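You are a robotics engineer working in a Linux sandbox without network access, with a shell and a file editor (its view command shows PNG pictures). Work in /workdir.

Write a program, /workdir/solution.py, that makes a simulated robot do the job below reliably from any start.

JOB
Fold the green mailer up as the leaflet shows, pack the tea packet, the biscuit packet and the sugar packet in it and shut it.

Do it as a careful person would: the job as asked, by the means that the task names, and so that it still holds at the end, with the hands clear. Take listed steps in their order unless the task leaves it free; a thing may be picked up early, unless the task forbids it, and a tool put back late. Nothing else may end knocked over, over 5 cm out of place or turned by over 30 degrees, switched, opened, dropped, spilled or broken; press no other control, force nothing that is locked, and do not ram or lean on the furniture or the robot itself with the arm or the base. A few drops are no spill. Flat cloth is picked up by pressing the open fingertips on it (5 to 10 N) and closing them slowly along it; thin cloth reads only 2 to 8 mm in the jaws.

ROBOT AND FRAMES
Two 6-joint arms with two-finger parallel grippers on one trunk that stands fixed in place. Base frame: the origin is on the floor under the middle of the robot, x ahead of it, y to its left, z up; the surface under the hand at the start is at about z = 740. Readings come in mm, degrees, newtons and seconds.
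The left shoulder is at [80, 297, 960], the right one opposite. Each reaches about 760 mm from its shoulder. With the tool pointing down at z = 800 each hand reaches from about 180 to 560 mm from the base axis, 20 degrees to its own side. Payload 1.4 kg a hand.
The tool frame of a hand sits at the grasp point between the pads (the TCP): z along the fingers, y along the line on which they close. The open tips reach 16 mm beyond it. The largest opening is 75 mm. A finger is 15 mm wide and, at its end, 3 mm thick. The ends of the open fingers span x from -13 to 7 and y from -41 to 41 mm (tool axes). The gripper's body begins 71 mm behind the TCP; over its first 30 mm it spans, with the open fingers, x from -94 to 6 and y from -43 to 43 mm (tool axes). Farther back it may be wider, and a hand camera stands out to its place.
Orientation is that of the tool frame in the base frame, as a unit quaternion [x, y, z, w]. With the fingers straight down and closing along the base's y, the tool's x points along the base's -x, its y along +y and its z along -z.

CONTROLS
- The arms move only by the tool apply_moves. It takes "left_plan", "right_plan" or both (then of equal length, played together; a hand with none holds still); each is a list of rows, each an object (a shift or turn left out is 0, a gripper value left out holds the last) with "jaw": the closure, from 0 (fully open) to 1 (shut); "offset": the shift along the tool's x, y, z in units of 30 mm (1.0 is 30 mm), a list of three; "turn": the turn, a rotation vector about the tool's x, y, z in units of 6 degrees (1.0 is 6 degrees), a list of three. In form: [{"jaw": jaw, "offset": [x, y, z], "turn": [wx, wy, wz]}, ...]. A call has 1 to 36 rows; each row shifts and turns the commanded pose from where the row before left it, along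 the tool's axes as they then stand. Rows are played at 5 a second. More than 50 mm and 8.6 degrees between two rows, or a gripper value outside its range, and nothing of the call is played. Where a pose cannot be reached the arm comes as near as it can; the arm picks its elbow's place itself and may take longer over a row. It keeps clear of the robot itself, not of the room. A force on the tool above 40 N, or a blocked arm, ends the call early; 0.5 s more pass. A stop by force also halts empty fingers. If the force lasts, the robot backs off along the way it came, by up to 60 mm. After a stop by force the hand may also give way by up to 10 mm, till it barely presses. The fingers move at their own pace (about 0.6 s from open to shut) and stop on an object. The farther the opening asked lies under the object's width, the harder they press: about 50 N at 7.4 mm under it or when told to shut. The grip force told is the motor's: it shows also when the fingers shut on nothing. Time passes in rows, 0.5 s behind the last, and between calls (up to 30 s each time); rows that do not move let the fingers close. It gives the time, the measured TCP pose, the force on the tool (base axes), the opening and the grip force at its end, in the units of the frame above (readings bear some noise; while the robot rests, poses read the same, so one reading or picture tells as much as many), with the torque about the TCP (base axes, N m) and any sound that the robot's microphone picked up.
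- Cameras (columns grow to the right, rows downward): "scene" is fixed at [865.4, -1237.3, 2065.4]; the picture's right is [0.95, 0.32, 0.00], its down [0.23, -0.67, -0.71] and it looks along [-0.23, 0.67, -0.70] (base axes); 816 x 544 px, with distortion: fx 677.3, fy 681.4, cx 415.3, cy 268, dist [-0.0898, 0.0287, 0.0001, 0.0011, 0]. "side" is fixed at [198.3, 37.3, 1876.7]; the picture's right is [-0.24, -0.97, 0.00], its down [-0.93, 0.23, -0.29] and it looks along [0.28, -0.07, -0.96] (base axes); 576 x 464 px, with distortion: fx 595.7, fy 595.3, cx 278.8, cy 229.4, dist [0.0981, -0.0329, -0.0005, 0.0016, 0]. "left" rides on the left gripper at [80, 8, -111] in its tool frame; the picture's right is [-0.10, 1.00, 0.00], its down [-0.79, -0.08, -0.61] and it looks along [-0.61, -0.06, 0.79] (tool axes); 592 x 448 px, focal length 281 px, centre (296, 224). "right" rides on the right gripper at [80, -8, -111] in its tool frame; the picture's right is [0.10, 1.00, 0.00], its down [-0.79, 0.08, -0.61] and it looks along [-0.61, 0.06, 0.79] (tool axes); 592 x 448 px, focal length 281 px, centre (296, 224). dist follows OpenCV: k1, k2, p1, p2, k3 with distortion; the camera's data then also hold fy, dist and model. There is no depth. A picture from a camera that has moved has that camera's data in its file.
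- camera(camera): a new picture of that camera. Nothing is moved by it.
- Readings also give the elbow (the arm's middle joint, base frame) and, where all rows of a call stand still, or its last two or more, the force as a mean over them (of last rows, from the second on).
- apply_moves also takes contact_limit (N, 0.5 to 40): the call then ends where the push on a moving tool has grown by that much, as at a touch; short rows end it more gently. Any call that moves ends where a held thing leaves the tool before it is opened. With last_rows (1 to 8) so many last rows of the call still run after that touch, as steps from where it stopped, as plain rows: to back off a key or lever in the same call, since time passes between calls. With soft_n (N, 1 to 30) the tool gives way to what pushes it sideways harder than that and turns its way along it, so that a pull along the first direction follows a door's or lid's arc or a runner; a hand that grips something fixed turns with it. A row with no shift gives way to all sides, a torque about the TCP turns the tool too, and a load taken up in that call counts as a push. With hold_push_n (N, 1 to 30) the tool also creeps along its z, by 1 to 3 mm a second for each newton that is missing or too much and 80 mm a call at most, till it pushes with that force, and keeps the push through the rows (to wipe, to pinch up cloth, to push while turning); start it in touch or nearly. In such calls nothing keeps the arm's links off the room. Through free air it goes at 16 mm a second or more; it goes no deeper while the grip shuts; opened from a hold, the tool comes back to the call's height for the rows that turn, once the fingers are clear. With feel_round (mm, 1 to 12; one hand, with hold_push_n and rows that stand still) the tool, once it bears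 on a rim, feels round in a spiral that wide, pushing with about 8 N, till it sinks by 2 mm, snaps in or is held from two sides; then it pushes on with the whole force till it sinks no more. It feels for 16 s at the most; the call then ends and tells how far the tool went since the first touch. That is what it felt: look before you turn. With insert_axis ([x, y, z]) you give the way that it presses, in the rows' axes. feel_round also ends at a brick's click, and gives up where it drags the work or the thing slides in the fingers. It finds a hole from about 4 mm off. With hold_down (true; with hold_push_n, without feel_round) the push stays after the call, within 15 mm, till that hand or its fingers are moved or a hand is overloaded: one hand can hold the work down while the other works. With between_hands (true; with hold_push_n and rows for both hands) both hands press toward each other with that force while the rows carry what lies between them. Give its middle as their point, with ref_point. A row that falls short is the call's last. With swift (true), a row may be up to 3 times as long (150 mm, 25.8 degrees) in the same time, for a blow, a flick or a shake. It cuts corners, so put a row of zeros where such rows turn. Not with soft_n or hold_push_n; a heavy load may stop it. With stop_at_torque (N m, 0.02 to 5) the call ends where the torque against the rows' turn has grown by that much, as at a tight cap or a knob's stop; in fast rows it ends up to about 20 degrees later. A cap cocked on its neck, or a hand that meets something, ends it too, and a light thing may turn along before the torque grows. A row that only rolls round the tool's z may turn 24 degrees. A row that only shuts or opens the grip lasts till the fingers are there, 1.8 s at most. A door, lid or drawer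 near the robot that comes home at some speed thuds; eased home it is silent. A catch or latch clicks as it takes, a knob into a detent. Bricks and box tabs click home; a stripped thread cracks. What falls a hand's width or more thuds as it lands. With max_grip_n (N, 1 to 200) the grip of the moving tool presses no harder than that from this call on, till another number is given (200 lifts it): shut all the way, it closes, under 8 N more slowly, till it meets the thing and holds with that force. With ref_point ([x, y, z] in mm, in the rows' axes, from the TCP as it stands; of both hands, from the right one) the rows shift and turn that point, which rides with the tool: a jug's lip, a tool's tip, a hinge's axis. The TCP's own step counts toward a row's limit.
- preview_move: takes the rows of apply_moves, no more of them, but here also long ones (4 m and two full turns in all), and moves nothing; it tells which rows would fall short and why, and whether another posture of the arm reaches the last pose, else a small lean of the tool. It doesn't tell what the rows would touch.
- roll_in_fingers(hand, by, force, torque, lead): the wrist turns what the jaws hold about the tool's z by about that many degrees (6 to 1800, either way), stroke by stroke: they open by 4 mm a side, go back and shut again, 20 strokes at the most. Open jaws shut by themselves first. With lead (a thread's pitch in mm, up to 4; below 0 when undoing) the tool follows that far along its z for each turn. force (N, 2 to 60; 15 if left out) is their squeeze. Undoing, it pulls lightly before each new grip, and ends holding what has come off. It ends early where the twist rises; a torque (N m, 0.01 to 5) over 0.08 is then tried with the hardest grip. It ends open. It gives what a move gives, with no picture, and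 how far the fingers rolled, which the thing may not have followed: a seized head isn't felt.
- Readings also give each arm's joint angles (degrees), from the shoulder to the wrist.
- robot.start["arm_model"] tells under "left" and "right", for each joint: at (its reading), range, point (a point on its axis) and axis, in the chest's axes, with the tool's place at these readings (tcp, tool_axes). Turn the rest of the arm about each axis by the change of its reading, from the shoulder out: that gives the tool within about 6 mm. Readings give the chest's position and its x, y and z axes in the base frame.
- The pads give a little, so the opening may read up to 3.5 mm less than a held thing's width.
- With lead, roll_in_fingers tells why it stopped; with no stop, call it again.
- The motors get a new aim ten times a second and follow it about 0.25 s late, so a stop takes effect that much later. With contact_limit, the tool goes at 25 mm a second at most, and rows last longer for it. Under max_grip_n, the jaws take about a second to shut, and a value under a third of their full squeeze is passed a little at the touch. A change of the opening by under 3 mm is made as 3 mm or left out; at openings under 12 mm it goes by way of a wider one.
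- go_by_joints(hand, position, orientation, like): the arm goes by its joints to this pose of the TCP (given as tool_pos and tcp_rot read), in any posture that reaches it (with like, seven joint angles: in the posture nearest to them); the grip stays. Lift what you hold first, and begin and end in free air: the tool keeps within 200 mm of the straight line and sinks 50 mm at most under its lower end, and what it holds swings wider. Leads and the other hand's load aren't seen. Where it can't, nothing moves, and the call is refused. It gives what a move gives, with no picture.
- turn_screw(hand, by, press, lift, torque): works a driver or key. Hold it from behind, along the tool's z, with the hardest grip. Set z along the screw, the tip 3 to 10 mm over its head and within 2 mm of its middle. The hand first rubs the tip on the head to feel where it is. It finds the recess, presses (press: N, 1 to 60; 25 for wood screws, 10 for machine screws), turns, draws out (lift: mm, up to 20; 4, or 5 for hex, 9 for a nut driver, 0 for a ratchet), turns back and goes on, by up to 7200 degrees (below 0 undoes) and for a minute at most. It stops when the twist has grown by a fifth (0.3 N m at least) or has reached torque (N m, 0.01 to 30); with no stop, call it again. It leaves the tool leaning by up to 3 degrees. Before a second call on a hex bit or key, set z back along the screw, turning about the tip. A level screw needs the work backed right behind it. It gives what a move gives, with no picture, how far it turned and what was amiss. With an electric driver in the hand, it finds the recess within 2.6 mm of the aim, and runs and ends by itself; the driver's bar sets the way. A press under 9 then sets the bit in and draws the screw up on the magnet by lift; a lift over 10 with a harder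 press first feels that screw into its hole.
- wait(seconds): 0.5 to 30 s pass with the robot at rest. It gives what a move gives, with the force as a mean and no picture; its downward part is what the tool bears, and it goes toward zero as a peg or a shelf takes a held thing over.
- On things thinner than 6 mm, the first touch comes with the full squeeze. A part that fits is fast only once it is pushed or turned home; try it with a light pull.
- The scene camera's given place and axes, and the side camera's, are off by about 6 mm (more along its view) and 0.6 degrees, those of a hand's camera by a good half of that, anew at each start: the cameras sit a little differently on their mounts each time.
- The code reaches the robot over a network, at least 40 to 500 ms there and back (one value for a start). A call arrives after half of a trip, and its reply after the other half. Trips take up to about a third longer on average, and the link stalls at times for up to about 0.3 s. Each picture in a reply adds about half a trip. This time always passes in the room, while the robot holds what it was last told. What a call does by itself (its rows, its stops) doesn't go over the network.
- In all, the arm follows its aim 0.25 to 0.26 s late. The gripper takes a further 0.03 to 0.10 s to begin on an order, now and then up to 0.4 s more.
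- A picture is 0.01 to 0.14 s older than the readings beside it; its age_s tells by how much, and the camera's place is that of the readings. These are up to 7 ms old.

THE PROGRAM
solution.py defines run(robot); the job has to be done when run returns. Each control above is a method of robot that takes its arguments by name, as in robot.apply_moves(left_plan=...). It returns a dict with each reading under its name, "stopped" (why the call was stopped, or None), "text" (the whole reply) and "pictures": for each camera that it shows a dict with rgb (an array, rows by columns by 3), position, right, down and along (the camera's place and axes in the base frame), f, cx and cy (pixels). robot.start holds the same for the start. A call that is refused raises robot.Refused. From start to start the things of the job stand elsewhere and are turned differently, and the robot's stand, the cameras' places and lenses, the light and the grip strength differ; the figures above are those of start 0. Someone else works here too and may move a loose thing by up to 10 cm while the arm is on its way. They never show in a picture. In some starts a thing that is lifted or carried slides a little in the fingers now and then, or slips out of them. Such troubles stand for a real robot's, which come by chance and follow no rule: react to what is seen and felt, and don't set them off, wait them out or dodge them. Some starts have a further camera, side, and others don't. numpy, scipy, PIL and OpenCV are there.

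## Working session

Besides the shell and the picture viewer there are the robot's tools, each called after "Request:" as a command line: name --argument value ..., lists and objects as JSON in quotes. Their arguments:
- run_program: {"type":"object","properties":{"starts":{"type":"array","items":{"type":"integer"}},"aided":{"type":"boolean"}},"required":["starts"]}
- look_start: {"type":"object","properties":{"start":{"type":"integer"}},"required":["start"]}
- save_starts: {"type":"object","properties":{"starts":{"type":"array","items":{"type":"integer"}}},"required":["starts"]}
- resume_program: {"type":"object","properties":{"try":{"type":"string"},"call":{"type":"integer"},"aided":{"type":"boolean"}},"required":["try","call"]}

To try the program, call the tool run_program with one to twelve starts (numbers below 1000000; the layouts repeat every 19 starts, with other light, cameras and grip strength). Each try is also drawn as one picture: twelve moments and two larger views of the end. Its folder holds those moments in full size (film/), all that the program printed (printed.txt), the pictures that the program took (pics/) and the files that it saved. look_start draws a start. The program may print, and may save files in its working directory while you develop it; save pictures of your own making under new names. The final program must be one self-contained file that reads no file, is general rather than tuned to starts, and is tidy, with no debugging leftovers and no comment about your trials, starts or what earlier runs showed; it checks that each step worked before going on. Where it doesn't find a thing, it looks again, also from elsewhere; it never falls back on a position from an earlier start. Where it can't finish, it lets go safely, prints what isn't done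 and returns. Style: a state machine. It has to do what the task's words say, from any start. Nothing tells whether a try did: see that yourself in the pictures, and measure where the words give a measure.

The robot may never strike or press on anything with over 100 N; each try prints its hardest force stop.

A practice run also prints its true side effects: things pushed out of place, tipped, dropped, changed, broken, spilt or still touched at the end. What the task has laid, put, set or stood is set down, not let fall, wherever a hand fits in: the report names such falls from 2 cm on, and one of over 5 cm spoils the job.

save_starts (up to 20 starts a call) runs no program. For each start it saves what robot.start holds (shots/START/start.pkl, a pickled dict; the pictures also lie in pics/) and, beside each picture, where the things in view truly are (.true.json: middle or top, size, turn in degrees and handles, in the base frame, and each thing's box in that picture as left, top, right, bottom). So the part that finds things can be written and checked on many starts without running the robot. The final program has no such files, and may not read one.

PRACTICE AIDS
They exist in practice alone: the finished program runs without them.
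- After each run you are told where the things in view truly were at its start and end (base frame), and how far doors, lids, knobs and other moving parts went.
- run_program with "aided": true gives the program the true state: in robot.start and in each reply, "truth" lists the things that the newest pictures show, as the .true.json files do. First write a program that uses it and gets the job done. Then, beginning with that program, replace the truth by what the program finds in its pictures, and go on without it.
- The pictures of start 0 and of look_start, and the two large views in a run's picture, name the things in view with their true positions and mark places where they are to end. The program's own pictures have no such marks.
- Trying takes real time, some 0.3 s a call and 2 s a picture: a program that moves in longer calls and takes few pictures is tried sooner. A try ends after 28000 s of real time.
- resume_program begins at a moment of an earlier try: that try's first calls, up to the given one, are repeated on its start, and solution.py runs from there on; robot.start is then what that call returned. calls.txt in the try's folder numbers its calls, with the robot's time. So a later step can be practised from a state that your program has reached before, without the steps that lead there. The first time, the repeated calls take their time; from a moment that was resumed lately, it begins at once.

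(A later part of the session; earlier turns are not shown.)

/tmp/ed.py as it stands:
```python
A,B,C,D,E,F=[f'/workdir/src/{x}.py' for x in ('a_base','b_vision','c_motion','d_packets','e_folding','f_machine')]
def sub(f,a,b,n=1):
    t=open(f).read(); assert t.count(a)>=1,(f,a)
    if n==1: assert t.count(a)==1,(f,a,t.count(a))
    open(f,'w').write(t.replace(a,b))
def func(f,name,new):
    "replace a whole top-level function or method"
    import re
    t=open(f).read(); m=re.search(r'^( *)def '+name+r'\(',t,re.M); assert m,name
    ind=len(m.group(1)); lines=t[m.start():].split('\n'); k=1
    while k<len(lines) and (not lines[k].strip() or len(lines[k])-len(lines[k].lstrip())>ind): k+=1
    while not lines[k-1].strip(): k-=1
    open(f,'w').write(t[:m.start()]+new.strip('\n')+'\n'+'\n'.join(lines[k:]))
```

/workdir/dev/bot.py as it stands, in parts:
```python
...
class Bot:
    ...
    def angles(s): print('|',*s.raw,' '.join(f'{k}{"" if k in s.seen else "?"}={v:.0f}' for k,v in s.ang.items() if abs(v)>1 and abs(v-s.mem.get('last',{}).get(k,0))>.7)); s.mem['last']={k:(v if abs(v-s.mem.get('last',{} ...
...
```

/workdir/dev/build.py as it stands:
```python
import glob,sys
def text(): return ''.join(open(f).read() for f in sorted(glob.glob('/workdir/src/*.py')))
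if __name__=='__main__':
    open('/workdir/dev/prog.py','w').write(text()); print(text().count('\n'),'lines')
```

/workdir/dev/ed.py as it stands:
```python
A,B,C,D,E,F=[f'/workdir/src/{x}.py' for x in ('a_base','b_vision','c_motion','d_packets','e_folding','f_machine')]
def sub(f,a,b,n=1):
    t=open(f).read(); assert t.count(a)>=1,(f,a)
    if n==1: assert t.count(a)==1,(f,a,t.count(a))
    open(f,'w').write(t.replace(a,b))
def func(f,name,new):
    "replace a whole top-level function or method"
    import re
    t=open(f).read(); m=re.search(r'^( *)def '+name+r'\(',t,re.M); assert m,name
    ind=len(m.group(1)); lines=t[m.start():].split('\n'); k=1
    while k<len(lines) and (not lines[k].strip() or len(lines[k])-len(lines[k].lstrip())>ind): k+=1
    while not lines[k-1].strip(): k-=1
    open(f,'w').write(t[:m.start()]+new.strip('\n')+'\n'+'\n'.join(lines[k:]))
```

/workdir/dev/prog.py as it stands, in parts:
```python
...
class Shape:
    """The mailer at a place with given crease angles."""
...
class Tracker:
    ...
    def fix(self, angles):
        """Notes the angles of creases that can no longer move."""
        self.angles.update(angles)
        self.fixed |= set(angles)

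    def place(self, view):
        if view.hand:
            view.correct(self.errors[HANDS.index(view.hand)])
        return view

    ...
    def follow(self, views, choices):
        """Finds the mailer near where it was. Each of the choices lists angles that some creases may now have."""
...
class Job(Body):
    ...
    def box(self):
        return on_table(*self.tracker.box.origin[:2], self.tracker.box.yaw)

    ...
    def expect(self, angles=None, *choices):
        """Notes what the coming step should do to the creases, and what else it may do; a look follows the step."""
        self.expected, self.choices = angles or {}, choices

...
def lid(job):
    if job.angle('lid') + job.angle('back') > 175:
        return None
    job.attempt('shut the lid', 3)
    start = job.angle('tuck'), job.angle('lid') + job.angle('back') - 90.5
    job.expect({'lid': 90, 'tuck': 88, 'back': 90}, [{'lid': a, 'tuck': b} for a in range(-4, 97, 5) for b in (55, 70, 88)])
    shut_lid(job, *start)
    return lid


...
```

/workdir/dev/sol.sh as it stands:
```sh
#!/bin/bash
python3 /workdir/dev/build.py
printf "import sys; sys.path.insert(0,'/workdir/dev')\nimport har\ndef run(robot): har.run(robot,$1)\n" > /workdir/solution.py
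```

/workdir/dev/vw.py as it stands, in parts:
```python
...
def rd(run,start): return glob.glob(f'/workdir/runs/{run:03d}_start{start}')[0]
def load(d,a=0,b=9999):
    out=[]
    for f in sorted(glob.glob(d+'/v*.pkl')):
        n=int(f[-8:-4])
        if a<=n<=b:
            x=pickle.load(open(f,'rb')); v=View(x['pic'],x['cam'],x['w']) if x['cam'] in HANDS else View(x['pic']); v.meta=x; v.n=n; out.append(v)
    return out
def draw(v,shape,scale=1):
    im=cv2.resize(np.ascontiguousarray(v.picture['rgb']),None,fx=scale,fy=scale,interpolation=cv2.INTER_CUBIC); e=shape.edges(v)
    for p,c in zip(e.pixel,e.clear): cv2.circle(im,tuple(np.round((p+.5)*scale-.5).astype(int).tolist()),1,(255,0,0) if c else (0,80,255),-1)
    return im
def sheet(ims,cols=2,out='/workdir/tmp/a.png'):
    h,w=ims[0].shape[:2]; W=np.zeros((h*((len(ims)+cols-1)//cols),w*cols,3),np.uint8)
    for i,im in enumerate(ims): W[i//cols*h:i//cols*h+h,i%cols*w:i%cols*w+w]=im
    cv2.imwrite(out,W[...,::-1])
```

```bash
cd /workdir; cat dev/vw.py; cat dev/har.py; ls runs/094_start71 | tail -30
```

```text
import sys,glob,pickle,copy,numpy as np
sys.path.insert(0,'/workdir/dev')
import build; open('/workdir/dev/prog.py','w').write(build.text())
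import prog as P
from prog import *
np.set_printoptions(precision=1,suppress=True,linewidth=220)
def rd(run,start): return glob.glob(f'/workdir/runs/{run:03d}_start{start}')[0]
def load(d,a=0,b=9999):
    out=[]
    for f in sorted(glob.glob(d+'/v*.pkl')):
        n=int(f[-8:-4])
        if a<=n<=b:
            x=pickle.load(open(f,'rb')); v=View(x['pic'],x['cam'],x['w']) if x['cam'] in HANDS else View(x['pic']); v.meta=x; v.n=n; out.append(v)
    return out
def draw(v,shape,scale=1):
    im=cv2.resize(np.ascontiguousarray(v.picture['rgb']),None,fx=scale,fy=scale,interpolation=cv2.INTER_CUBIC); e=shape.edges(v)
    for p,c in zip(e.pixel,e.clear): cv2.circle(im,tuple(np.round((p+.5)*scale-.5).astype(int).tolist()),1,(255,0,0) if c else (0,80,255),-1)
    return im
def sheet(ims,cols=2,out='/workdir/tmp/a.png'):
    h,w=ims[0].shape[:2]; W=np.zeros((h*((len(ims)+cols-1)//cols),w*cols,3),np.uint8)
    for i,im in enumerate(ims): W[i//cols*h:i//cols*h+h,i%cols*w:i%cols*w+w]=im
    cv2.imwrite(out,W[...,::-1])
import sys,re,glob,pickle,inspect,copy,time,traceback,numpy as np
sys.path.insert(0,'/workdir/dev')
import prog as P
from prog import *
np.set_printoptions(precision=1,suppress=True,linewidth=220)
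NAMES={'front wall':'front','back wall':'back','lid':'lid','front ear':'front ear','back ear':'back ear','outer wall':'outer','inner wall':'inner','wall top':'rim','lid wing':'wing'}
def short(n): return ''.join(w[0] for w in n.split()[:-1]).upper()+n.split()[-1][:4]
class Proxy:
    def __init__(s,robot):
        s.robot=robot; s.start=robot.start; s.Refused=robot.Refused; s.n=0; s.ang={}; s.when={}; s.box=None; s.pk={}; s.shown={}; s.t=0; s.last=robot.start; s.take(robot.start)
    def take(s,r):
        s.t=r.get('t',s.t)
        for t in r.get('truth') or []:
            if t['name']=='green mailer': s.box=(*t['centre'],t['yaw'],t['tilt'])
            elif t['name'].endswith('packet') and 'centre' in t: s.pk[t['name'].split()[0]]=(*t['centre'],t['yaw'],t['tilt'])
            elif 'now' in t:
                w=t['name'].split()[2:]; side=w[0]+' ' if w[0] in HANDS else ''; n=side+NAMES.get(' '.join(w[1:] if side else w),'tuck')
                s.ang[n]=t['now']; s.when[n]=s.n
    def __getattr__(s,name):
        def call(**k):
            s.n+=1; r=getattr(s.robot,name)(**k); s.take(r)
            if name!='camera':
                s.last=r
                extra=[l for l in r['text'].split('\n') if l.strip() and not re.match(r'(stops so far|t:|left_|right_|chest|left joints|right joints|truth)',l)]
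                if extra: print(f'    ! {s.n}',' | '.join(extra)[:220])
            return r
        return call
    def changes(s):
        out=[]
        for k,v in s.ang.items():
            if abs(v-s.shown.get(k,0))>1.2: out.append(f'{short(k)}={v:.0f}'); s.shown[k]=v
        for k,v in [('box',s.box)]+list(s.pk.items()):
            if v and np.abs(wrap(np.array(v)-s.shown.get(k,0))).max()>1.5: out.append(f'{k}({",".join(f"{x:.0f}" for x in v)})'); s.shown[k]=np.array(v)
        return ' '.join(out)
def where():
    f=[f for f in inspect.stack(0)[2:8] if f.filename.endswith('prog.py') and f.function not in('go','advance','move','sweep','fly')]
    return '<'.join(f'{x.function}:{x.lineno}' for x in f[:2])
def draw(job,v):
    im=np.ascontiguousarray(v.picture['rgb']).copy()
    if not v.hand:
        c=v.project(job.box.to_room([0,30,30])).astype(int); c=np.clip(c,[148,112],[668,432])
        return cv2.resize(im[c[1]-112:c[1]+112,c[0]-148:c[0]+148],None,fx=2,fy=2,interpolation=cv2.INTER_CUBIC)
    a=job.arm[v.hand]; ch=true_chain(v.hand,v.q,a.errors,a.goal.force); pl,ax=mount(v.hand)
    v.eye=ch.p+ch.R@(pl+a.errors[LENS_SHIFT]); v.axes=ch.R@turned(a.errors[LENS_TURN])@ax
    e=Shape(job.box,{**job.tracker.angles,**job.robot.ang}).edges(v)
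    for p in e.pixel: cv2.circle(im,tuple(np.round(p).astype(int).tolist()),1,(255,0,0),-1)
    for sd in (1,-1):
        for x in (-4.5,6.5): cv2.circle(im,tuple(np.round(v.project(ch.p+ch.R@[x,sd*a.w/2,16])).astype(int).tolist()),1,(0,255,255),-1)
    return im
class HJob(Job):
    cheat=False; film=(); cams=('scene',)
    def move(s,ways,*a,**k):
        try: super().move(ways,*a,**k)
        finally: s.log(ways)
    def log(s,hands,tag=''):
        r=s.robot; w=where(); txt=''
        for h in hands:
            a=s.arm[h]; fl=[-SIDE[h],1,1]; bx=s.box if s.tracker.box else ROOM
            txt+=f' {h[0]} at{np.round(bx.tip_of(h,a.here(*a.goal[3:]))).astype(int)} e{np.round(s.miss(h)@bx.axes*fl).astype(int)} F{np.round(np.array(r.last[h+"_force"])@bx.axes*fl).astype(int)} w{a.w:.1f} g{r.last[h+"_grasp_force"]:.0f}'
        print(f'   {r.n} {w}{tag}',re.sub(r'\[ +','[',re.sub(' +',' ',txt)),'|',r.changes())
        if any(f in w for f in s.film):
            ims=[]
            for cam in s.cams:
                v=Job.view(s,cam); im=draw(s,v); cv2.putText(im,f'{r.n} {w[:40]}',(5,20),0,.6,(255,255,0),2); cv2.imwrite(f'f{r.n:04d}_{cam}.jpg',im[...,::-1])
    def wait(s,t):
        super().wait(t); c=s.robot.changes()
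        if c or t>1: print(f'   {s.robot.n} wait {t} w{s.arm[L].w:.1f},{s.arm[R].w:.1f} |',c)
    def view(s,cam):
        v=super().view(cam); r=s.robot
        pickle.dump(dict(pic=v.picture,cam=cam,w=s.arm[cam].w if cam in HANDS else 0,ang=dict(r.ang),box=r.box,pk=dict(r.pk),errors=s.tracker.errors,goal=s.goal(cam) if cam in HANDS else 0,where=where()),open(f'v{r.n:04d}.pkl','wb')); v.n=r.n
        return v
    def look(s,*a,**k):
        r=s.robot; s.tracker.angles.update(s.expected); prior=copy.deepcopy(s.tracker); choices=s.choices; t0=time.process_time(); n0=r.n
        try: return super().look(*a,**k)
        finally:
            pickle.dump(dict(prior=prior,choices=choices,post=s.tracker,first=n0,last=r.n,ang=dict(r.ang),when=dict(r.when),box=r.box),open(f'look{r.n:04d}.pkl','wb'))
            s.compare(f'LOOK {time.process_time()-t0:.1f}s')
            if s.cheat: s.tracker.angles.update({k:v for k,v in r.ang.items() if r.when[k]>=r.n-1})
    def compare(s,tag):
        r=s.robot; t=s.tracker
        if not r.box: return print(' ',tag,r.n,f'conf {t.confirmed:.2f}',s.box.origin[:2],round(s.box.yaw),' '.join(f'{short(k)}={v:.0f}' for k,v in t.angles.items() if abs(v)>6))
        print(' ',tag,r.n,f'conf {t.confirmed:.2f} box',r.box,'err',s.box.origin[:2]-r.box[:2],f'{wrap(s.box.yaw-r.box[3]):.1f} |',
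              ' '.join(f'{short(k)}{"" if r.when.get(k,-9)>=r.n-1 else "?"}={r.ang.get(k,0):.0f}'+(f'({v-r.ang.get(k,0):+.0f})' if abs(v-r.ang.get(k,0))>2.5 else '') for k,v in t.angles.items() if abs(v)>6 or abs(r.ang.get(k,0))>6))
    def calibrate(s,views):
        ok=super().calibrate(views); s.compare("CAL"); print("   errors",s.tracker.errors[0],s.tracker.errors[1]); return ok
_note=P.note_packets
def note(job,views,names):
    _note(job,views,names); pk=job.robot.pk
    print('   packets',' '.join(n+(f'{job.packets[n].centre[:2]}'+(f' err{job.packets[n].centre[:2]-pk[n][:2]} {wrap(job.packets[n].yaw-pk[n][3],180):.0f}' if n in pk else '') if n in job.packets else ' LOST') for n in names))
P.note_packets=note
def run(robot,stop=None,resume=None,cheat=False,film=(),steps=999,first=None,prep=None,cams=('scene',)):
    sys.stdout=open('log.txt','w',buffering=1); r=Proxy(robot); job=HJob(r); state=survey; job.cheat=cheat; job.film=film; job.cams=cams
    if resume:
        d=pickle.load(open(glob.glob(f'/workdir/runs/{resume[0]}*/s{resume[1]:04d}.pkl')[0],'rb'))
        job.__dict__.update(d['job']); r.__dict__.update(d['proxy']); state=getattr(P,first or d['state'])
    if prep: prep(job)
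    try:
        while state and steps:
            if job.choices is not None and (state.__name__==stop or steps==1 and 0): job.look()
            pickle.dump(dict(job={k:v for k,v in job.__dict__.items() if k not in('robot','cheat','film','cams')},state=state.__name__,proxy={k:r.__dict__[k] for k in('n','ang','when','box','pk','shown')}),open(f's{r.n:04d}.pkl','wb'))
            print(f'STATE {state.__name__} call {r.n} t {r.t:.0f} clock {time.strftime("%H:%M:%S")}')
            if state.__name__==stop: break
            state=advance(job,state); steps-=1
        if not steps and job.choices is not None: job.look()
    except (GiveUp,Halt,robot.Refused) as e: print('GIVEUP',state.__name__,repr(e))
    except Exception: traceback.print_exc(file=sys.stdout)
    print('END',r.n,f't {r.t:.0f}',time.strftime("%H:%M:%S"),job.tries)
def old(j):
    if not hasattr(j,'locked'): j.locked=[]
    if not hasattr(j.tracker,'fixed'): j.tracker.fixed=set()
def failonce(j):
    old(j); seat=P.seat_side; n=[0]
    def fake(job,hand):
        n[0]+=1
        if n[0]>2: return seat(job,hand)
        if n[0]==1:
            job.go(hand, [astride(job, hand, opening, 20) for opening in (52, 52, 47, 42, 37, 32)], hold=2)
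            job.go(hand, raised(astride(job, hand, 32, 0), 2))
            job.go(hand, raised(astride(job, hand, 16, 0), 2), hold=4)
    P.seat_side=fake
v0279.pkl
v0290.pkl
v0291.pkl
v0344.pkl
v0345.pkl
v0365.pkl
v0366.pkl
v0402.pkl
v0403.pkl
v0405.pkl
v0418.pkl
v0425.pkl
v0427.pkl
v0436.pkl
v0443.pkl
v0445.pkl
v0457.pkl
v0464.pkl
v0466.pkl
v0467.pkl
v0481.pkl
v0482.pkl
v0506.pkl
v0507.pkl
v0529.pkl
v0530.pkl
v0545.pkl
v0546.pkl
v0564.pkl
v0565.pkl
```

```bash
cd /workdir; cat src/c_motion.py
```

```text
# ---------------------------------------------------------------- moving the arms

class Halt(Exception):
    """A motion ended early, or a check within a step failed."""


class GiveUp(Exception):
    """The job cannot be finished."""


class Arm:
    """Turns true fingertip aims into commands, allowing for joint offsets, sag, softness and friction."""

    def __init__(self, hand, readings):
        self.hand = hand
        self.errors, self.lead = np.zeros(len(ARM_SPREAD)), np.zeros(6)
        self.read(readings)
        self.sent = Aim(*self.reported, self.w, NONE)
        self.goal = self.here()

    def read(self, readings):
        self.q = np.delete(np.array(readings[f'{self.hand}_joint angles'], float), 2)
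        self.w = readings[f'{self.hand}_grip_width']
        self.reported = (np.array(readings[f'{self.hand}_tool_pos'], float),
                         Rotation.from_quat(readings[f'{self.hand}_tcp_rot']).as_matrix())

    def here(self, force=NONE, contact=TIP):
        return Aim(*true_chain(self.hand, self.q, self.errors, force, contact)[:2], self.w, force, contact)

    def plan(self, aim):
        """The joint readings at which the fingertips are at the aim, and the torques that its force takes."""
        q = inverse(self.hand, aim.p - self.errors[BASE], aim.R)[0]
        chain = forward(self.hand, q)
        torque = moments(chain, chain.p + chain.R @ aim.contact, aim.force)
        return q - self.errors[JOINTS] + FLEX * (torque - arm_weight(chain)), torque

    def friction(self, q, torque, lead):
        weight = arm_weight(forward(self.hand, q))
        return lead * (STICK + RUB * np.abs(weight - torque)) + [0, 0.2 - 0.03 * weight[1], -0.1, 0, 0, 0]

    def commands(self, start, path):
        result = []
        last, load = self.plan(start)
        if not start.force.any():
            last = self.q
        for k, aim in enumerate(path):
            q, torque = self.plan(aim)
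            change = q - last + 0.1 * GIVE * (torque - load)
            moves = np.abs(change) > 0.08
            self.lead = np.where(moves, np.sign(change), self.lead)
            rows = [q + GIVE * torque + DRAG * (q - last)]
            if k == 0:
                rows.insert(0, np.where(moves, last, q) + GIVE * load)
            if k == len(path) - 1:
                rows.append(q + GIVE * torque)
            extra = self.friction(q, torque, self.lead)
            result += [Aim(*forward(self.hand, np.clip(row + extra, LOWEST + 0.5, HIGHEST - 0.5))[:2], aim.w, aim.force)
                       for row in rows]
            last, load = np.where(moves, q, last), np.where(moves, torque, load)
        return result

    def nudge(self):
        """A command that takes up what is left between the fingertips and their goal."""
        missing = self.plan(self.goal)[0] - self.q
        command = inverse(self.hand, self.sent.p, self.sent.R)[0]
        moves = np.abs(missing) > 0.12
        turns = moves & (np.sign(missing) != self.lead)
        full = np.abs(self.friction(self.q, 0, np.sign(missing)))
        reverse = self.q + missing + np.sign(missing) * np.clip(np.abs(command - self.q), 0.6 * full, full)
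        self.lead = np.where(moves, np.sign(missing), self.lead)
        chain = forward(self.hand, np.where(turns, reverse, command + moves * missing))
        return self.sent._replace(p=chain.p, R=chain.R)


def between(a, b, step, turn):
    """Aims from a (left out) to b, at most step mm, turn degrees and 6 N apart."""
    count = int(np.ceil(max(norm(fingertip(b) - fingertip(a)) / step, norm(turn_between(a.R, b.R)) / turn,
                            norm(b.force - a.force) / 6, 1)))
    return [blend(a, b, (k + 1) / count) for k in range(count)]


def row(a, b):
    return {'offset': (a.R.T @ (b.p - a.p) / 30).tolist(), 'turn': (turn_between(a.R, b.R) / 6).tolist(),
            'jaw': float(np.clip(1 - b.w / 75, 0, 1))}


class Body:
    """Both arms."""

    def __init__(self, robot):
        self.robot = robot
        self.arm = {hand: Arm(hand, robot.start) for hand in HANDS}
        self.clicks, self.working = 0, R

    def take(self, reply):
        self.clicks += reply['text'].count('click')
        for arm in self.arm.values():
            arm.read(reply)
        return reply

    def goal(self, hand):
        return self.arm[hand].goal

    def wait(self, seconds):
        self.take(self.robot.wait(seconds=seconds))

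    def go(self, hand, way, **settings):
        self.move({hand: way}, **settings)

    def move(self, ways, step=25, turn=6, hold=0, again=2, **options):
        """Takes each hand through its aims. After a stop by force it tries to go on; else it raises Halt."""
        paths, commands = {}, {}
        for hand, way in ways.items():
            arm = self.arm[hand]
            aims = [arm.goal] + ([way] if isinstance(way, Aim) else way)
            paths[hand] = [aim for a, b in zip(aims, aims[1:]) for aim in between(a, b, step, turn)]
            commands[hand] = arm.commands(arm.goal, paths[hand])
            arm.goal = aims[-1]
        why = self.play(commands, hold, options)
        if not why:
            return
        held = {hand: self.goal(hand) for hand in HANDS if hand not in ways}
        self.regain(HANDS)
        if not again or not ('passed its limit' in why or 'left the tool' in why):
            raise Halt(why)
        if held:
            self.move(held, again=0)
        rest = {hand: path[np.argmin([norm(aim.p - self.goal(hand).p) + norm(aim.force) / 2 for aim in path]):]
                for hand, path in paths.items()}
        self.move(rest, step, turn, hold, again - 1, **options)

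    def play(self, commands, hold=0, options=None):
        """Sends commanded poses as rows. Gives the reason if they were cut short."""
        poses, self.working = {hand: [self.arm[hand].sent] for hand in commands}, next(iter(commands))
        for k in range(max(map(len, commands.values())) + hold):
            pairs = {hand: (poses[hand][-1], aims[min(k, len(aims) - 1)]) for hand, aims in commands.items()}
            count = int(np.ceil(max(max(norm(b.p - a.p) / 48, norm(turn_between(a.R, b.R)) / 8.4, 1)
                                    for a, b in pairs.values())))
            for hand, (a, b) in pairs.items():
                poses[hand] += [blend(a, b, (i + 1) / count) for i in range(count)]
        for first in range(0, max(map(len, poses.values())) - 1, 36):
            part = {hand: aims[first:first + 37] for hand, aims in poses.items()}
            plans = {f'{hand}_plan': list(map(row, aims, aims[1:])) for hand, aims in part.items()}
            reply = self.take(self.robot.apply_moves(**plans, **(options or {})))
            for hand, aims in part.items():
                self.arm[hand].sent = aims[-1]
            if reply['stopped'] or 'hand out of reach' in reply['text']:
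                return reply['stopped'] or 'a pose was out of reach'
        return None

    def regain(self, hands):
        """After a stop the commanded pose is unknown: sets it anew to where each hand stands."""
        for hand in hands:
            arm = self.arm[hand]
            p, axes = arm.reported
            try:
                self.take(self.robot.go_by_joints(hand=hand, position=(p + 4 * UP).tolist(),
                                                  orientation=Rotation.from_matrix(axes).as_quat().tolist()))
                p = p + 4 * UP
            except self.robot.Refused:
                pass
            arm.sent = Aim(p, axes, arm.sent.w, NONE)
            arm.goal, arm.lead = arm.here()._replace(w=arm.sent.w), np.zeros(6)

    def miss(self, hand):
        """From the fingertips' goal to where they are."""
        arm = self.arm[hand]
        return fingertip(arm.here(*arm.goal[3:])) - fingertip(arm.goal)

    def settle(self, hand, within=2.0, most=20):
        for _ in range(3):
            if not within < norm(self.miss(hand)) < most:
                break
            if self.play({hand: [self.arm[hand].nudge()]}):
                self.regain(HANDS)
                raise Halt('a hand met something')

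    def grip(self, hand, opening, **limit):
        """Sets the opening, waits for the fingers, and gives the opening that they reached."""
        self.go(hand, self.goal(hand)._replace(w=opening), **limit)
        for _ in range(4):
            before = self.arm[hand].w
            self.wait(0.5)
            if abs(self.arm[hand].w - before) < 0.5:
                break
        return self.arm[hand].w

    def rise(self, hand, height):
        """Takes the force off and lifts the fingertips straight up to this height over the table."""
        goal = self.goal(hand)
        self.go(hand, [raised(goal, 0), raised(goal, max(0, TABLE + height - fingertip(goal)[2]))], step=30)

    def sweep(self, hand, ways, step=12, share=0.8):
        """Pushes along ways while the other hand, which holds the mailer, pushes against that."""
        other = OTHER[hand]
        hold = self.goal(other)
        for way in ways:
            count = max(1, int(sum(np.ceil(norm(b.p - a.p) / step) for a, b in zip([self.goal(hand)] + way, way))))
            forces = np.linspace(self.goal(other).force, hold.force * UP - share * way[-1].force * [1, 1, 0], count + 1)
            self.move({hand: way, other: [hold._replace(force=force) for force in forces[1:]]}, step=step)


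# ---------------------------------------------------------------- finding a way through free air

# Balls (x, y, z, radius) in the tool frame that cover a finger of the shut hand, and the hand's body and camera.
FINGER_BALLS = np.array([(1, 1, 12, 5), (-6, 3, -4, 10), (-14, 6, -22, 16), (-10, 10, -45, 17), (-42, 10, -47, 17),
                         (-76, 10, -54, 17)], float)
BODY_BALLS = np.array([(x, y, -80, 27) for x in (-72, -44, -16) for y in (-23, 23)] +
                      [(-44, 0, -125, 31), (-44, 0, -165, 31), (86, 0, -120, 33), (35, 0, -132, 18)], float)
BERTH = 22


def from_trunk(points):
    beyond = points[:, ::2] - [153, 870]
    return norm(beyond.clip(0)) + beyond.max(1).clip(None, 0)


def balls(hand, aim):
    """The centres and radii of balls that cover the hand and forearm, and the degrees left to a joint's limit."""
    q, margin = inverse(hand, aim.p, aim.R)
    chain = forward(hand, q)
    elbow, bend, centre = chain.pivots[2:5]
    finger = FINGER_BALLS + [0, aim.w / 2, 0, 0]
    held = np.vstack([finger, finger * [1, -1, 1, 1], BODY_BALLS])
    arm = np.vstack([np.linspace(elbow, bend, 6)[2:], centre + np.outer((0, 35, 70), SIDE[hand] * chain.axes[4])])
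    return np.vstack([aim.p + held[:, :3] @ aim.R.T, arm]), np.r_[held[:, 3], 30, 30, 30, 45, 36, 36, 36], margin


def drawn_back(aim, distance):
    return aim._replace(p=aim.p - distance * aim.R[:, 2], force=NONE)


def route(hand, start, goal, shape, others):
    """Aims that lead from start to goal round the mailer, the trunk and the other hand's places."""
    rivals = [balls(OTHER[hand], aim)[:2] for aim in others]

    def length(a, b):
        return norm(b.p - a.p)

    def cost(a, b):
        total = length(a, b)
        for aim in between(a, b, 14, 10) if a is not b else ():
            centres, radii, margin = balls(hand, aim)
            gaps = [shape.distance(centres), centres[:, 2] - TABLE - 8, from_trunk(centres) + 8]
            gaps += [(norm(centres[:, None] - places) - sizes).min(1) - 15 for places, sizes in rivals]
            total += ((BERTH - np.r_[(gaps - radii).min(1), 3 * margin]).clip(0) ** 3).sum() / BERTH
        return total

    def stops(aim):
        shifts = [(0, 0, 60), (0, 0, 120), (-60, 0, 60), (-90, 0, 130), (0, 100, 10), (-40, 100, 70), (0, 160, 90)]
        return ([aim, drawn_back(aim, 70), raised(drawn_back(aim, 110), 40)] +
                [aim._replace(p=aim.p + np.array(shift) * [1, SIDE[hand], 1]) for shift in shifts])

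    halfway = forward(hand, (inverse(hand, start.p, start.R)[0] + inverse(hand, goal.p, goal.R)[0]) / 2)
    halfway = [raised(Aim(halfway.p, halfway.R, goal.w, NONE), height) for height in (0, 50)]
    exits = [(cost(start, a), a) for a in stops(start) + halfway]
    entries = [(cost(b, goal), b) for b in stops(goal) + halfway]
    best, way = np.inf, None
    for ends, a, b in sorted(((out + back, a, b) for out, a in exits for back, b in entries),
                             key=lambda option: option[0] + length(*option[1:])):
        if ends + length(a, b) >= best:
            break
        total = ends + cost(a, b)
        if total < best:
            best, way = total, [a] * (a is not start) + [b] * (b is not goal and b is not a) + [goal]
    return way


# ---------------------------------------------------------------- looking

LOOKS = (((190, 320, 200), (30, -40, -60)), ((170, 340, 230), (25, -50, -50)), ((250, 340, 250), (10, -90, 0)))
REST = (330, 290, 190), (15, 0, -60)
SURVEY = (((350, 230, 280), (25, -90, 0), 75), ((350, 210, 240), (15, -45, -50), 75), ((150, 260, 290), (30, -90, -50), 75),
          ((330, 430, 230), (25, -90, 0), 75))
CALIBRATION = (((210, 280, 200), (60, -20, -140)), ((160, 400, 90), (50, -90, -40)), ((70, 450, 120), (15, -40, -50)),
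               ((140, 440, 120), (15, 10, 10)), ((170, 290, 120), (40, -40, 40)), ((240, 490, 150), (55, -30, 40)),
               ((60, 400, 90), (60, 10, 0)))


def either(name, low, high):
    """The angles that a crease may have, as choices for the tracker."""
    return [{name: angle} for angle in range(low, high + 1, 4)]


class Job(Body):
    """The arms together with what is known of the things on the table."""

    def __init__(self, robot):
        super().__init__(robot)
        self.tracker = Tracker()
        self.packets = {}
        self.packed, self.locked = [], []
        self.expected, self.choices = {}, None
        self.tries = {}

    @property
    def box(self):
        return on_table(*self.tracker.box.origin[:2], self.tracker.box.yaw)

    def angle(self, name):
        return self.tracker.angles[name]

    def attempt(self, what, limit):
        self.tries[what] = self.tries.get(what, 0) + 1
        if self.tries[what] > limit:
            raise GiveUp(f'could not {what}')

    def expect(self, angles=None, *choices):
        """Notes what the coming step should do to the creases, and what else it may do; a look follows the step."""
        self.expected, self.choices = angles or {}, choices

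    def fly(self, goals, **settings):
        """Takes the force off, and each empty hand through free air to its goal."""
        shape, ways = Shape(self.tracker.box or ROOM, self.tracker.angles), {}
        for hand, goal in goals.items():
            start, other = raised(self.goal(hand), 0), self.goal(OTHER[hand])
            ways[hand] = ([start] * bool(self.goal(hand).force.any()) +
                          route(hand, start, goal, shape, [goals.get(OTHER[hand], other)]))
        self.move(ways, step=40, turn=8, max_grip_n=200, **settings)

    def make_room(self, hand):
        """Takes the other hand out of this hand's way."""
        self.fly({OTHER[hand]: ROOM.aim(OTHER[hand], *REST)})

    def view(self, camera):
        picture = self.robot.camera(camera=camera)['pictures'][camera]
        return self.tracker.place(View(picture, camera, self.arm[camera].w) if camera in HANDS else View(picture))

    def views_from(self, pose, hands=HANDS):
        self.fly({hand: ROOM.aim(hand, *pose) for hand in hands}, hold=2)
        return [self.view(hand) for hand in hands]

    def calibrate(self, views):
        confirmed = self.tracker.calibrate(views)
        for arm, errors in zip(self.arm.values(), self.tracker.errors):
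            arm.errors = errors
            arm.goal = arm.here()._replace(w=arm.goal.w)
        return confirmed

    def look(self):
        """Finds the mailer and its creases anew with both hand cameras, near where it was or else anywhere."""
        def fits():
            for pose in LOOKS:
                views = self.views_from(pose)
                for anywhere in (False, True):
                    fit = deepcopy(self.tracker)
                    if not anywhere or fit.find(views):
                        fit.follow(views, self.choices)
                        yield fit

        self.tracker.angles.update(self.expected)
        best = None
        for fit in fits():
            if not best or fit.confirmed > best.confirmed:
                best = fit
            if best.confirmed > 0.72:
                break
        if best.confirmed < 0.5:
            raise GiveUp('the mailer is not in a shape that can be recognised')
        self.tracker, self.choices = best, None
```

```bash
cd /workdir; cat > /tmp/s1.py <<'E'
import sys; sys.path.insert(0,'/workdir/dev')
from vw import *
ims=[]
for run,st in ((94,71),(94,61),(94,73),(94,41),(94,29),(94,38),(94,74),(93,50)):
    d=rd(run,st); f=sorted(glob.glob(d+'/look*.pkl'))[-1]; L_=pickle.load(open(f,'rb'))
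    vs=load(d,L_['first'],L_['last'])[:2]
    for mode in ('free','fix'):
        t=copy.deepcopy(L_['prior'])
        if mode=='fix': t.fix({'back':90.5,'front':90}); t.angles['lid']=91
        for v in vs: t.place(v)
        t.follow(vs,L_['choices'])
        print(st,mode,f'{t.confirmed:.2f}',{k:round(t.angles[k],1) for k in('back','front','lid','tuck','left wing','right wing')},t.box.origin,L_['box'], {k:round(L_['ang'][k],1) for k in('back','lid','tuck','front')})
        if st==71: ims+=[draw(v,Shape(t.box,t.angles),2)[100:700,200:1000] for v in vs]
sheet(ims)
E
python3 /tmp/s1.py
```

```text
71 free 0.73 {'back': np.float64(95.6), 'front': np.float64(89.5), 'lid': np.float64(82.2), 'tuck': np.float64(90.6), 'left wing': np.float64(97.8), 'right wing': np.float64(98.7)} [421.2  10.7 740. ] (427.0, 9.0, 741.0, -91.0, 0) {'back': 91.0, 'lid': 91.3, 'tuck': 88.3, 'front': 89.3}
71 fix 0.88 {'back': np.float64(91.4), 'front': np.float64(89.1), 'lid': np.float64(90.0), 'tuck': np.float64(86.0), 'left wing': np.float64(97.2), 'right wing': np.float64(98.7)} [423.1  10.2 739.7] (427.0, 9.0, 741.0, -91.0, 0) {'back': 91.0, 'lid': 91.3, 'tuck': 88.3, 'front': 89.3}
61 free 0.75 {'back': np.float64(94.9), 'front': np.float64(89.4), 'lid': np.float64(83.4), 'tuck': np.float64(89.8), 'left wing': np.float64(99.3), 'right wing': np.float64(98.1)} [424.8  11.5 740. ] (428.0, 17.0, 741.0, -93.0, 0) {'back': 91.0, 'lid': 91.3, 'tuck': 88.3, 'front': 89.4}
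61 fix 0.87 {'back': np.float64(91.5), 'front': np.float64(89.1), 'lid': np.float64(89.7), 'tuck': np.float64(86.1), 'left wing': np.float64(98.0), 'right wing': np.float64(98.0)} [426.7  10.8 739.8] (428.0, 17.0, 741.0, -93.0, 0) {'back': 91.0, 'lid': 91.3, 'tuck': 88.3, 'front': 89.4}
73 free 0.76 {'back': np.float64(95.9), 'front': np.float64(89.4), 'lid': np.float64(81.6), 'tuck': np.float64(90.9), 'left wing': np.float64(97.9), 'right wing': np.float64(98.4)} [426.6  15.7 740. ] (432.0, 19.0, 741.0, -92.0, 0) {'back': 91.0, 'lid': 91.3, 'tuck': 88.3, 'front': 89.4}
73 fix 0.86 {'back': np.float64(91.5), 'front': np.float64(89.3), 'lid': np.float64(89.4), 'tuck': np.float64(86.3), 'left wing': np.float64(97.5), 'right wing': np.float64(98.3)} [428.6  15.1 739.8] (432.0, 19.0, 741.0, -92.0, 0) {'back': 91.0, 'lid': 91.3, 'tuck': 88.3, 'front': 89.4}
41 free 0.84 {'back': np.float64(92.2), 'front': np.float64(89.4), 'lid': np.float64(88.8), 'tuck': np.float64(87.0), 'left wing': np.float64(95.5), 'right wing': np.float64(98.9)} [419.3  11.9 739.9] (425.0, 15.0, 741.0, -92.0, 0) {'back': 90.9, 'lid': 91.4, 'tuck': 88.2, 'front': 89.4}
41 fix 0.88 {'back': np.float64(91.4), 'front': np.float64(89.3), 'lid': np.float64(90.0), 'tuck': np.float64(86.1), 'left wing': np.float64(95.5), 'right wing': np.float64(98.9)} [420.3  11.7 739.7] (425.0, 15.0, 741.0, -92.0, 0) {'back': 90.9, 'lid': 91.4, 'tuck': 88.2, 'front': 89.4}
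29 free 0.78 {'back': np.float64(94.4), 'front': np.float64(89.7), 'lid': np.float64(84.1), 'tuck': np.float64(89.5), 'left wing': np.float64(99.5), 'right wing': np.float64(99.8)} [432.8   8.1 740. ] (437.0, 7.0, 741.0, -93.0, 0) {'back': 91.0, 'lid': 91.5, 'tuck': 88.1, 'front': 89.4}
29 fix 0.86 {'back': np.float64(91.4), 'front': np.float64(89.6), 'lid': np.float64(89.3), 'tuck': np.float64(86.5), 'left wing': np.float64(98.6), 'right wing': np.float64(99.2)} [434.8   7.5 739.8] (437.0, 7.0, 741.0, -93.0, 0) {'back': 91.0, 'lid': 91.5, 'tuck': 88.1, 'front': 89.4}
38 free 0.80 {'back': np.float64(92.6), 'front': np.float64(89.7), 'lid': np.float64(87.9), 'tuck': np.float64(87.3), 'left wing': np.float64(98.6), 'right wing': np.float64(99.1)} [429.7  10.8 740. ] (434.0, 12.0, 741.0, -92.0, 0) {'back': 91.0, 'lid': 91.5, 'tuck': 88.1, 'front': 89.4}
38 fix 0.88 {'back': np.float64(91.3), 'front': np.float64(89.4), 'lid': np.float64(89.8), 'tuck': np.float64(85.9), 'left wing': np.float64(98.2), 'right wing': np.float64(99.1)} [431.4  10.5 739.8] (434.0, 12.0, 741.0, -92.0, 0) {'back': 91.0, 'lid': 91.5, 'tuck': 88.1, 'front': 89.4}
74 free 0.74 {'back': np.float64(95.0), 'front': np.float64(89.5), 'lid': np.float64(83.2), 'tuck': np.float64(90.0), 'left wing': np.float64(97.7), 'right wing': np.float64(98.6)} [420.4  13.1 740.1] (424.0, 15.0, 741.0, -92.0, 0) {'back': 90.9, 'lid': 91.5, 'tuck': 88.2, 'front': 89.4}
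74 fix 0.86 {'back': np.float64(91.5), 'front': np.float64(89.2), 'lid': np.float64(89.5), 'tuck': np.float64(86.3), 'left wing': np.float64(97.7), 'right wing': np.float64(98.6)} [422.7  12.9 739.7] (424.0, 15.0, 741.0, -92.0, 0) {'back': 90.9, 'lid': 91.5, 'tuck': 88.2, 'front': 89.4}
50 free 0.69 {'back': np.float64(97.5), 'front': np.float64(89.2), 'lid': np.float64(79.0), 'tuck': np.float64(92.6), 'left wing': np.float64(97.4), 'right wing': np.float64(96.0)} [429.8  10.1 740. ] (434.0, 9.0, 741.0, -91.0, 0) {'back': 91.0, 'lid': 91.4, 'tuck': 88.3, 'front': 89.4}
50 fix 0.86 {'back': np.float64(91.5), 'front': np.float64(89.2), 'lid': np.float64(89.3), 'tuck': np.float64(86.4), 'left wing': np.float64(95.9), 'right wing': np.float64(95.9)} [431.4   8.9 739.8] (434.0, 9.0, 741.0, -91.0, 0) {'back': 91.0, 'lid': 91.4, 'tuck': 88.3, 'front': 89.4}
```

View /workdir/tmp/a.png

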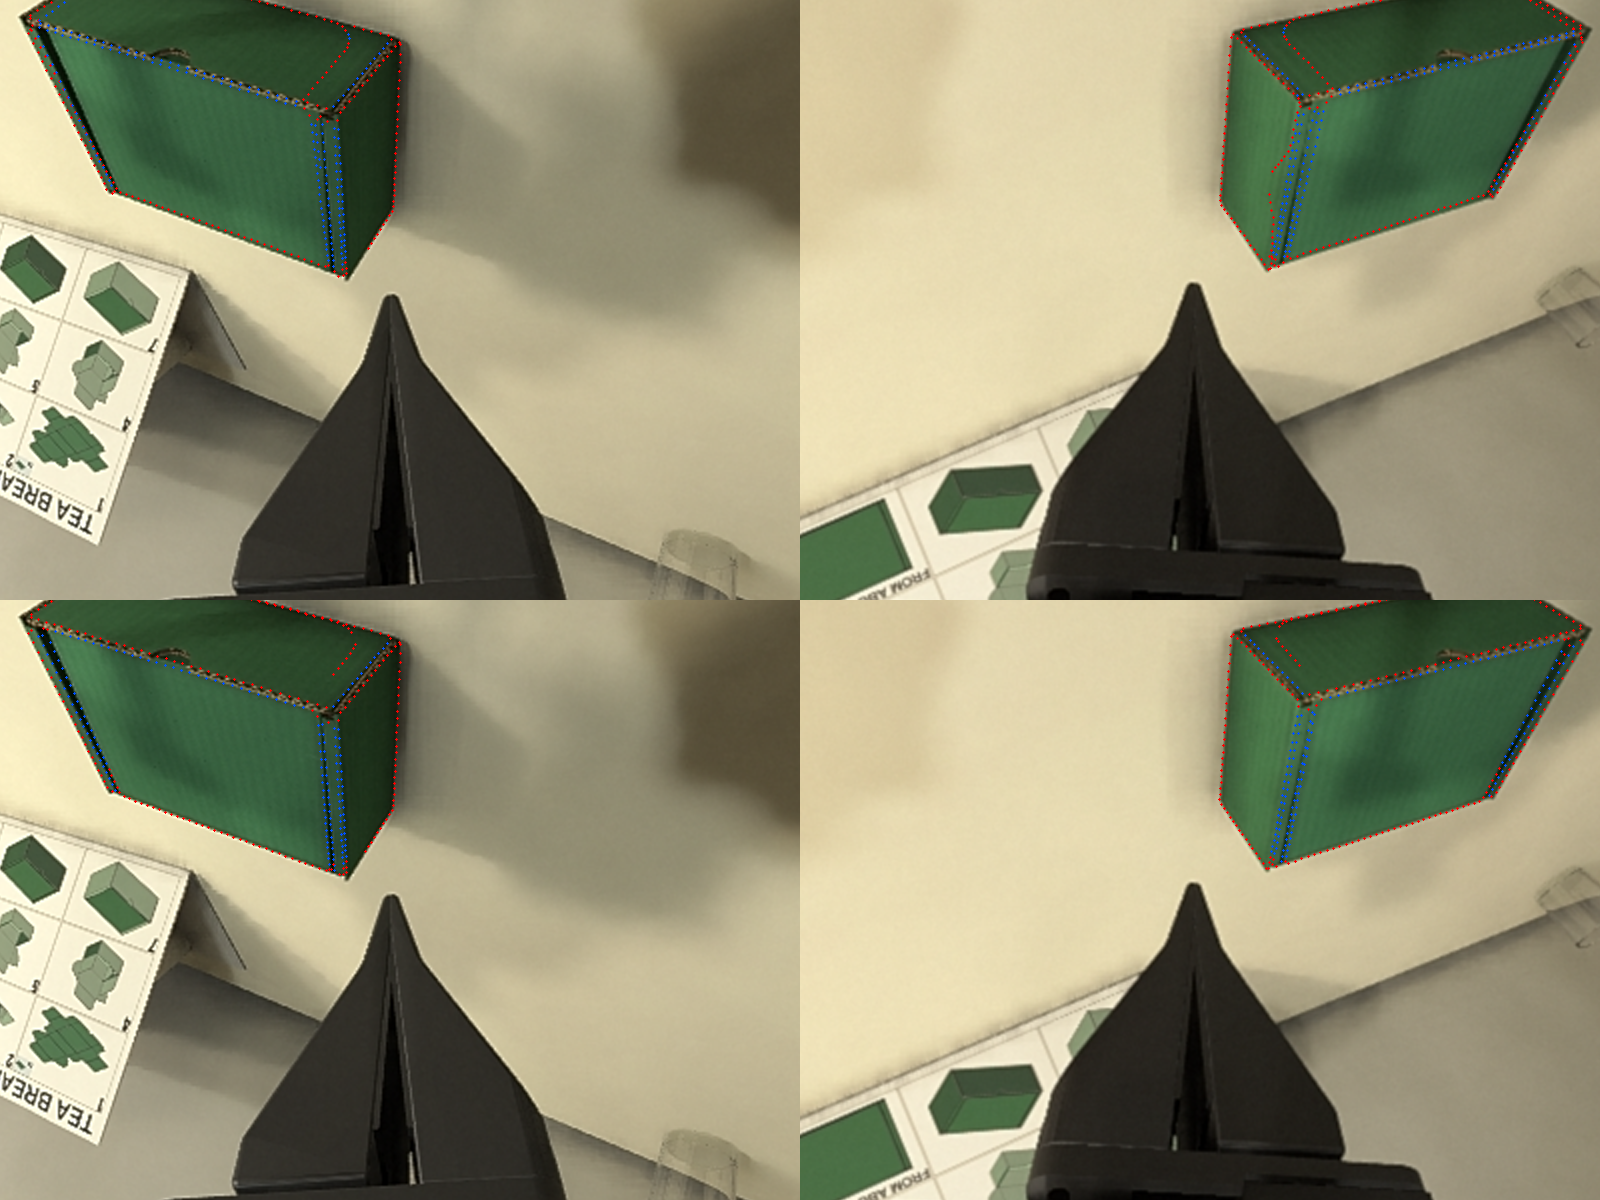

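```bash
cd /workdir; cat > /tmp/e1.py <<'E'
import sys; sys.path.insert(0,'/workdir/dev')
from ed import *
sub(F,"""    job.expect({'lid': 90, 'tuck': 88, 'back': 90}, [{'lid': a, 'tuck': b} for a in range(-4, 97, 5) for b in (55, 70, 88)])
""","""    job.tracker.fix({'back': 90.5, 'front': 90})
    job.expect({'lid': 91, 'tuck': 88}, [{'lid': a, 'tuck': b} for a in range(-4, 92, 5) for b in (55, 70, 88)])
""")
E
python3 /tmp/e1.py; dev/sol.sh "cheat=False"; cat solution.py
```

```text
1995 lines
import sys; sys.path.insert(0,'/workdir/dev')
import har
def run(robot): har.run(robot,cheat=False)
```

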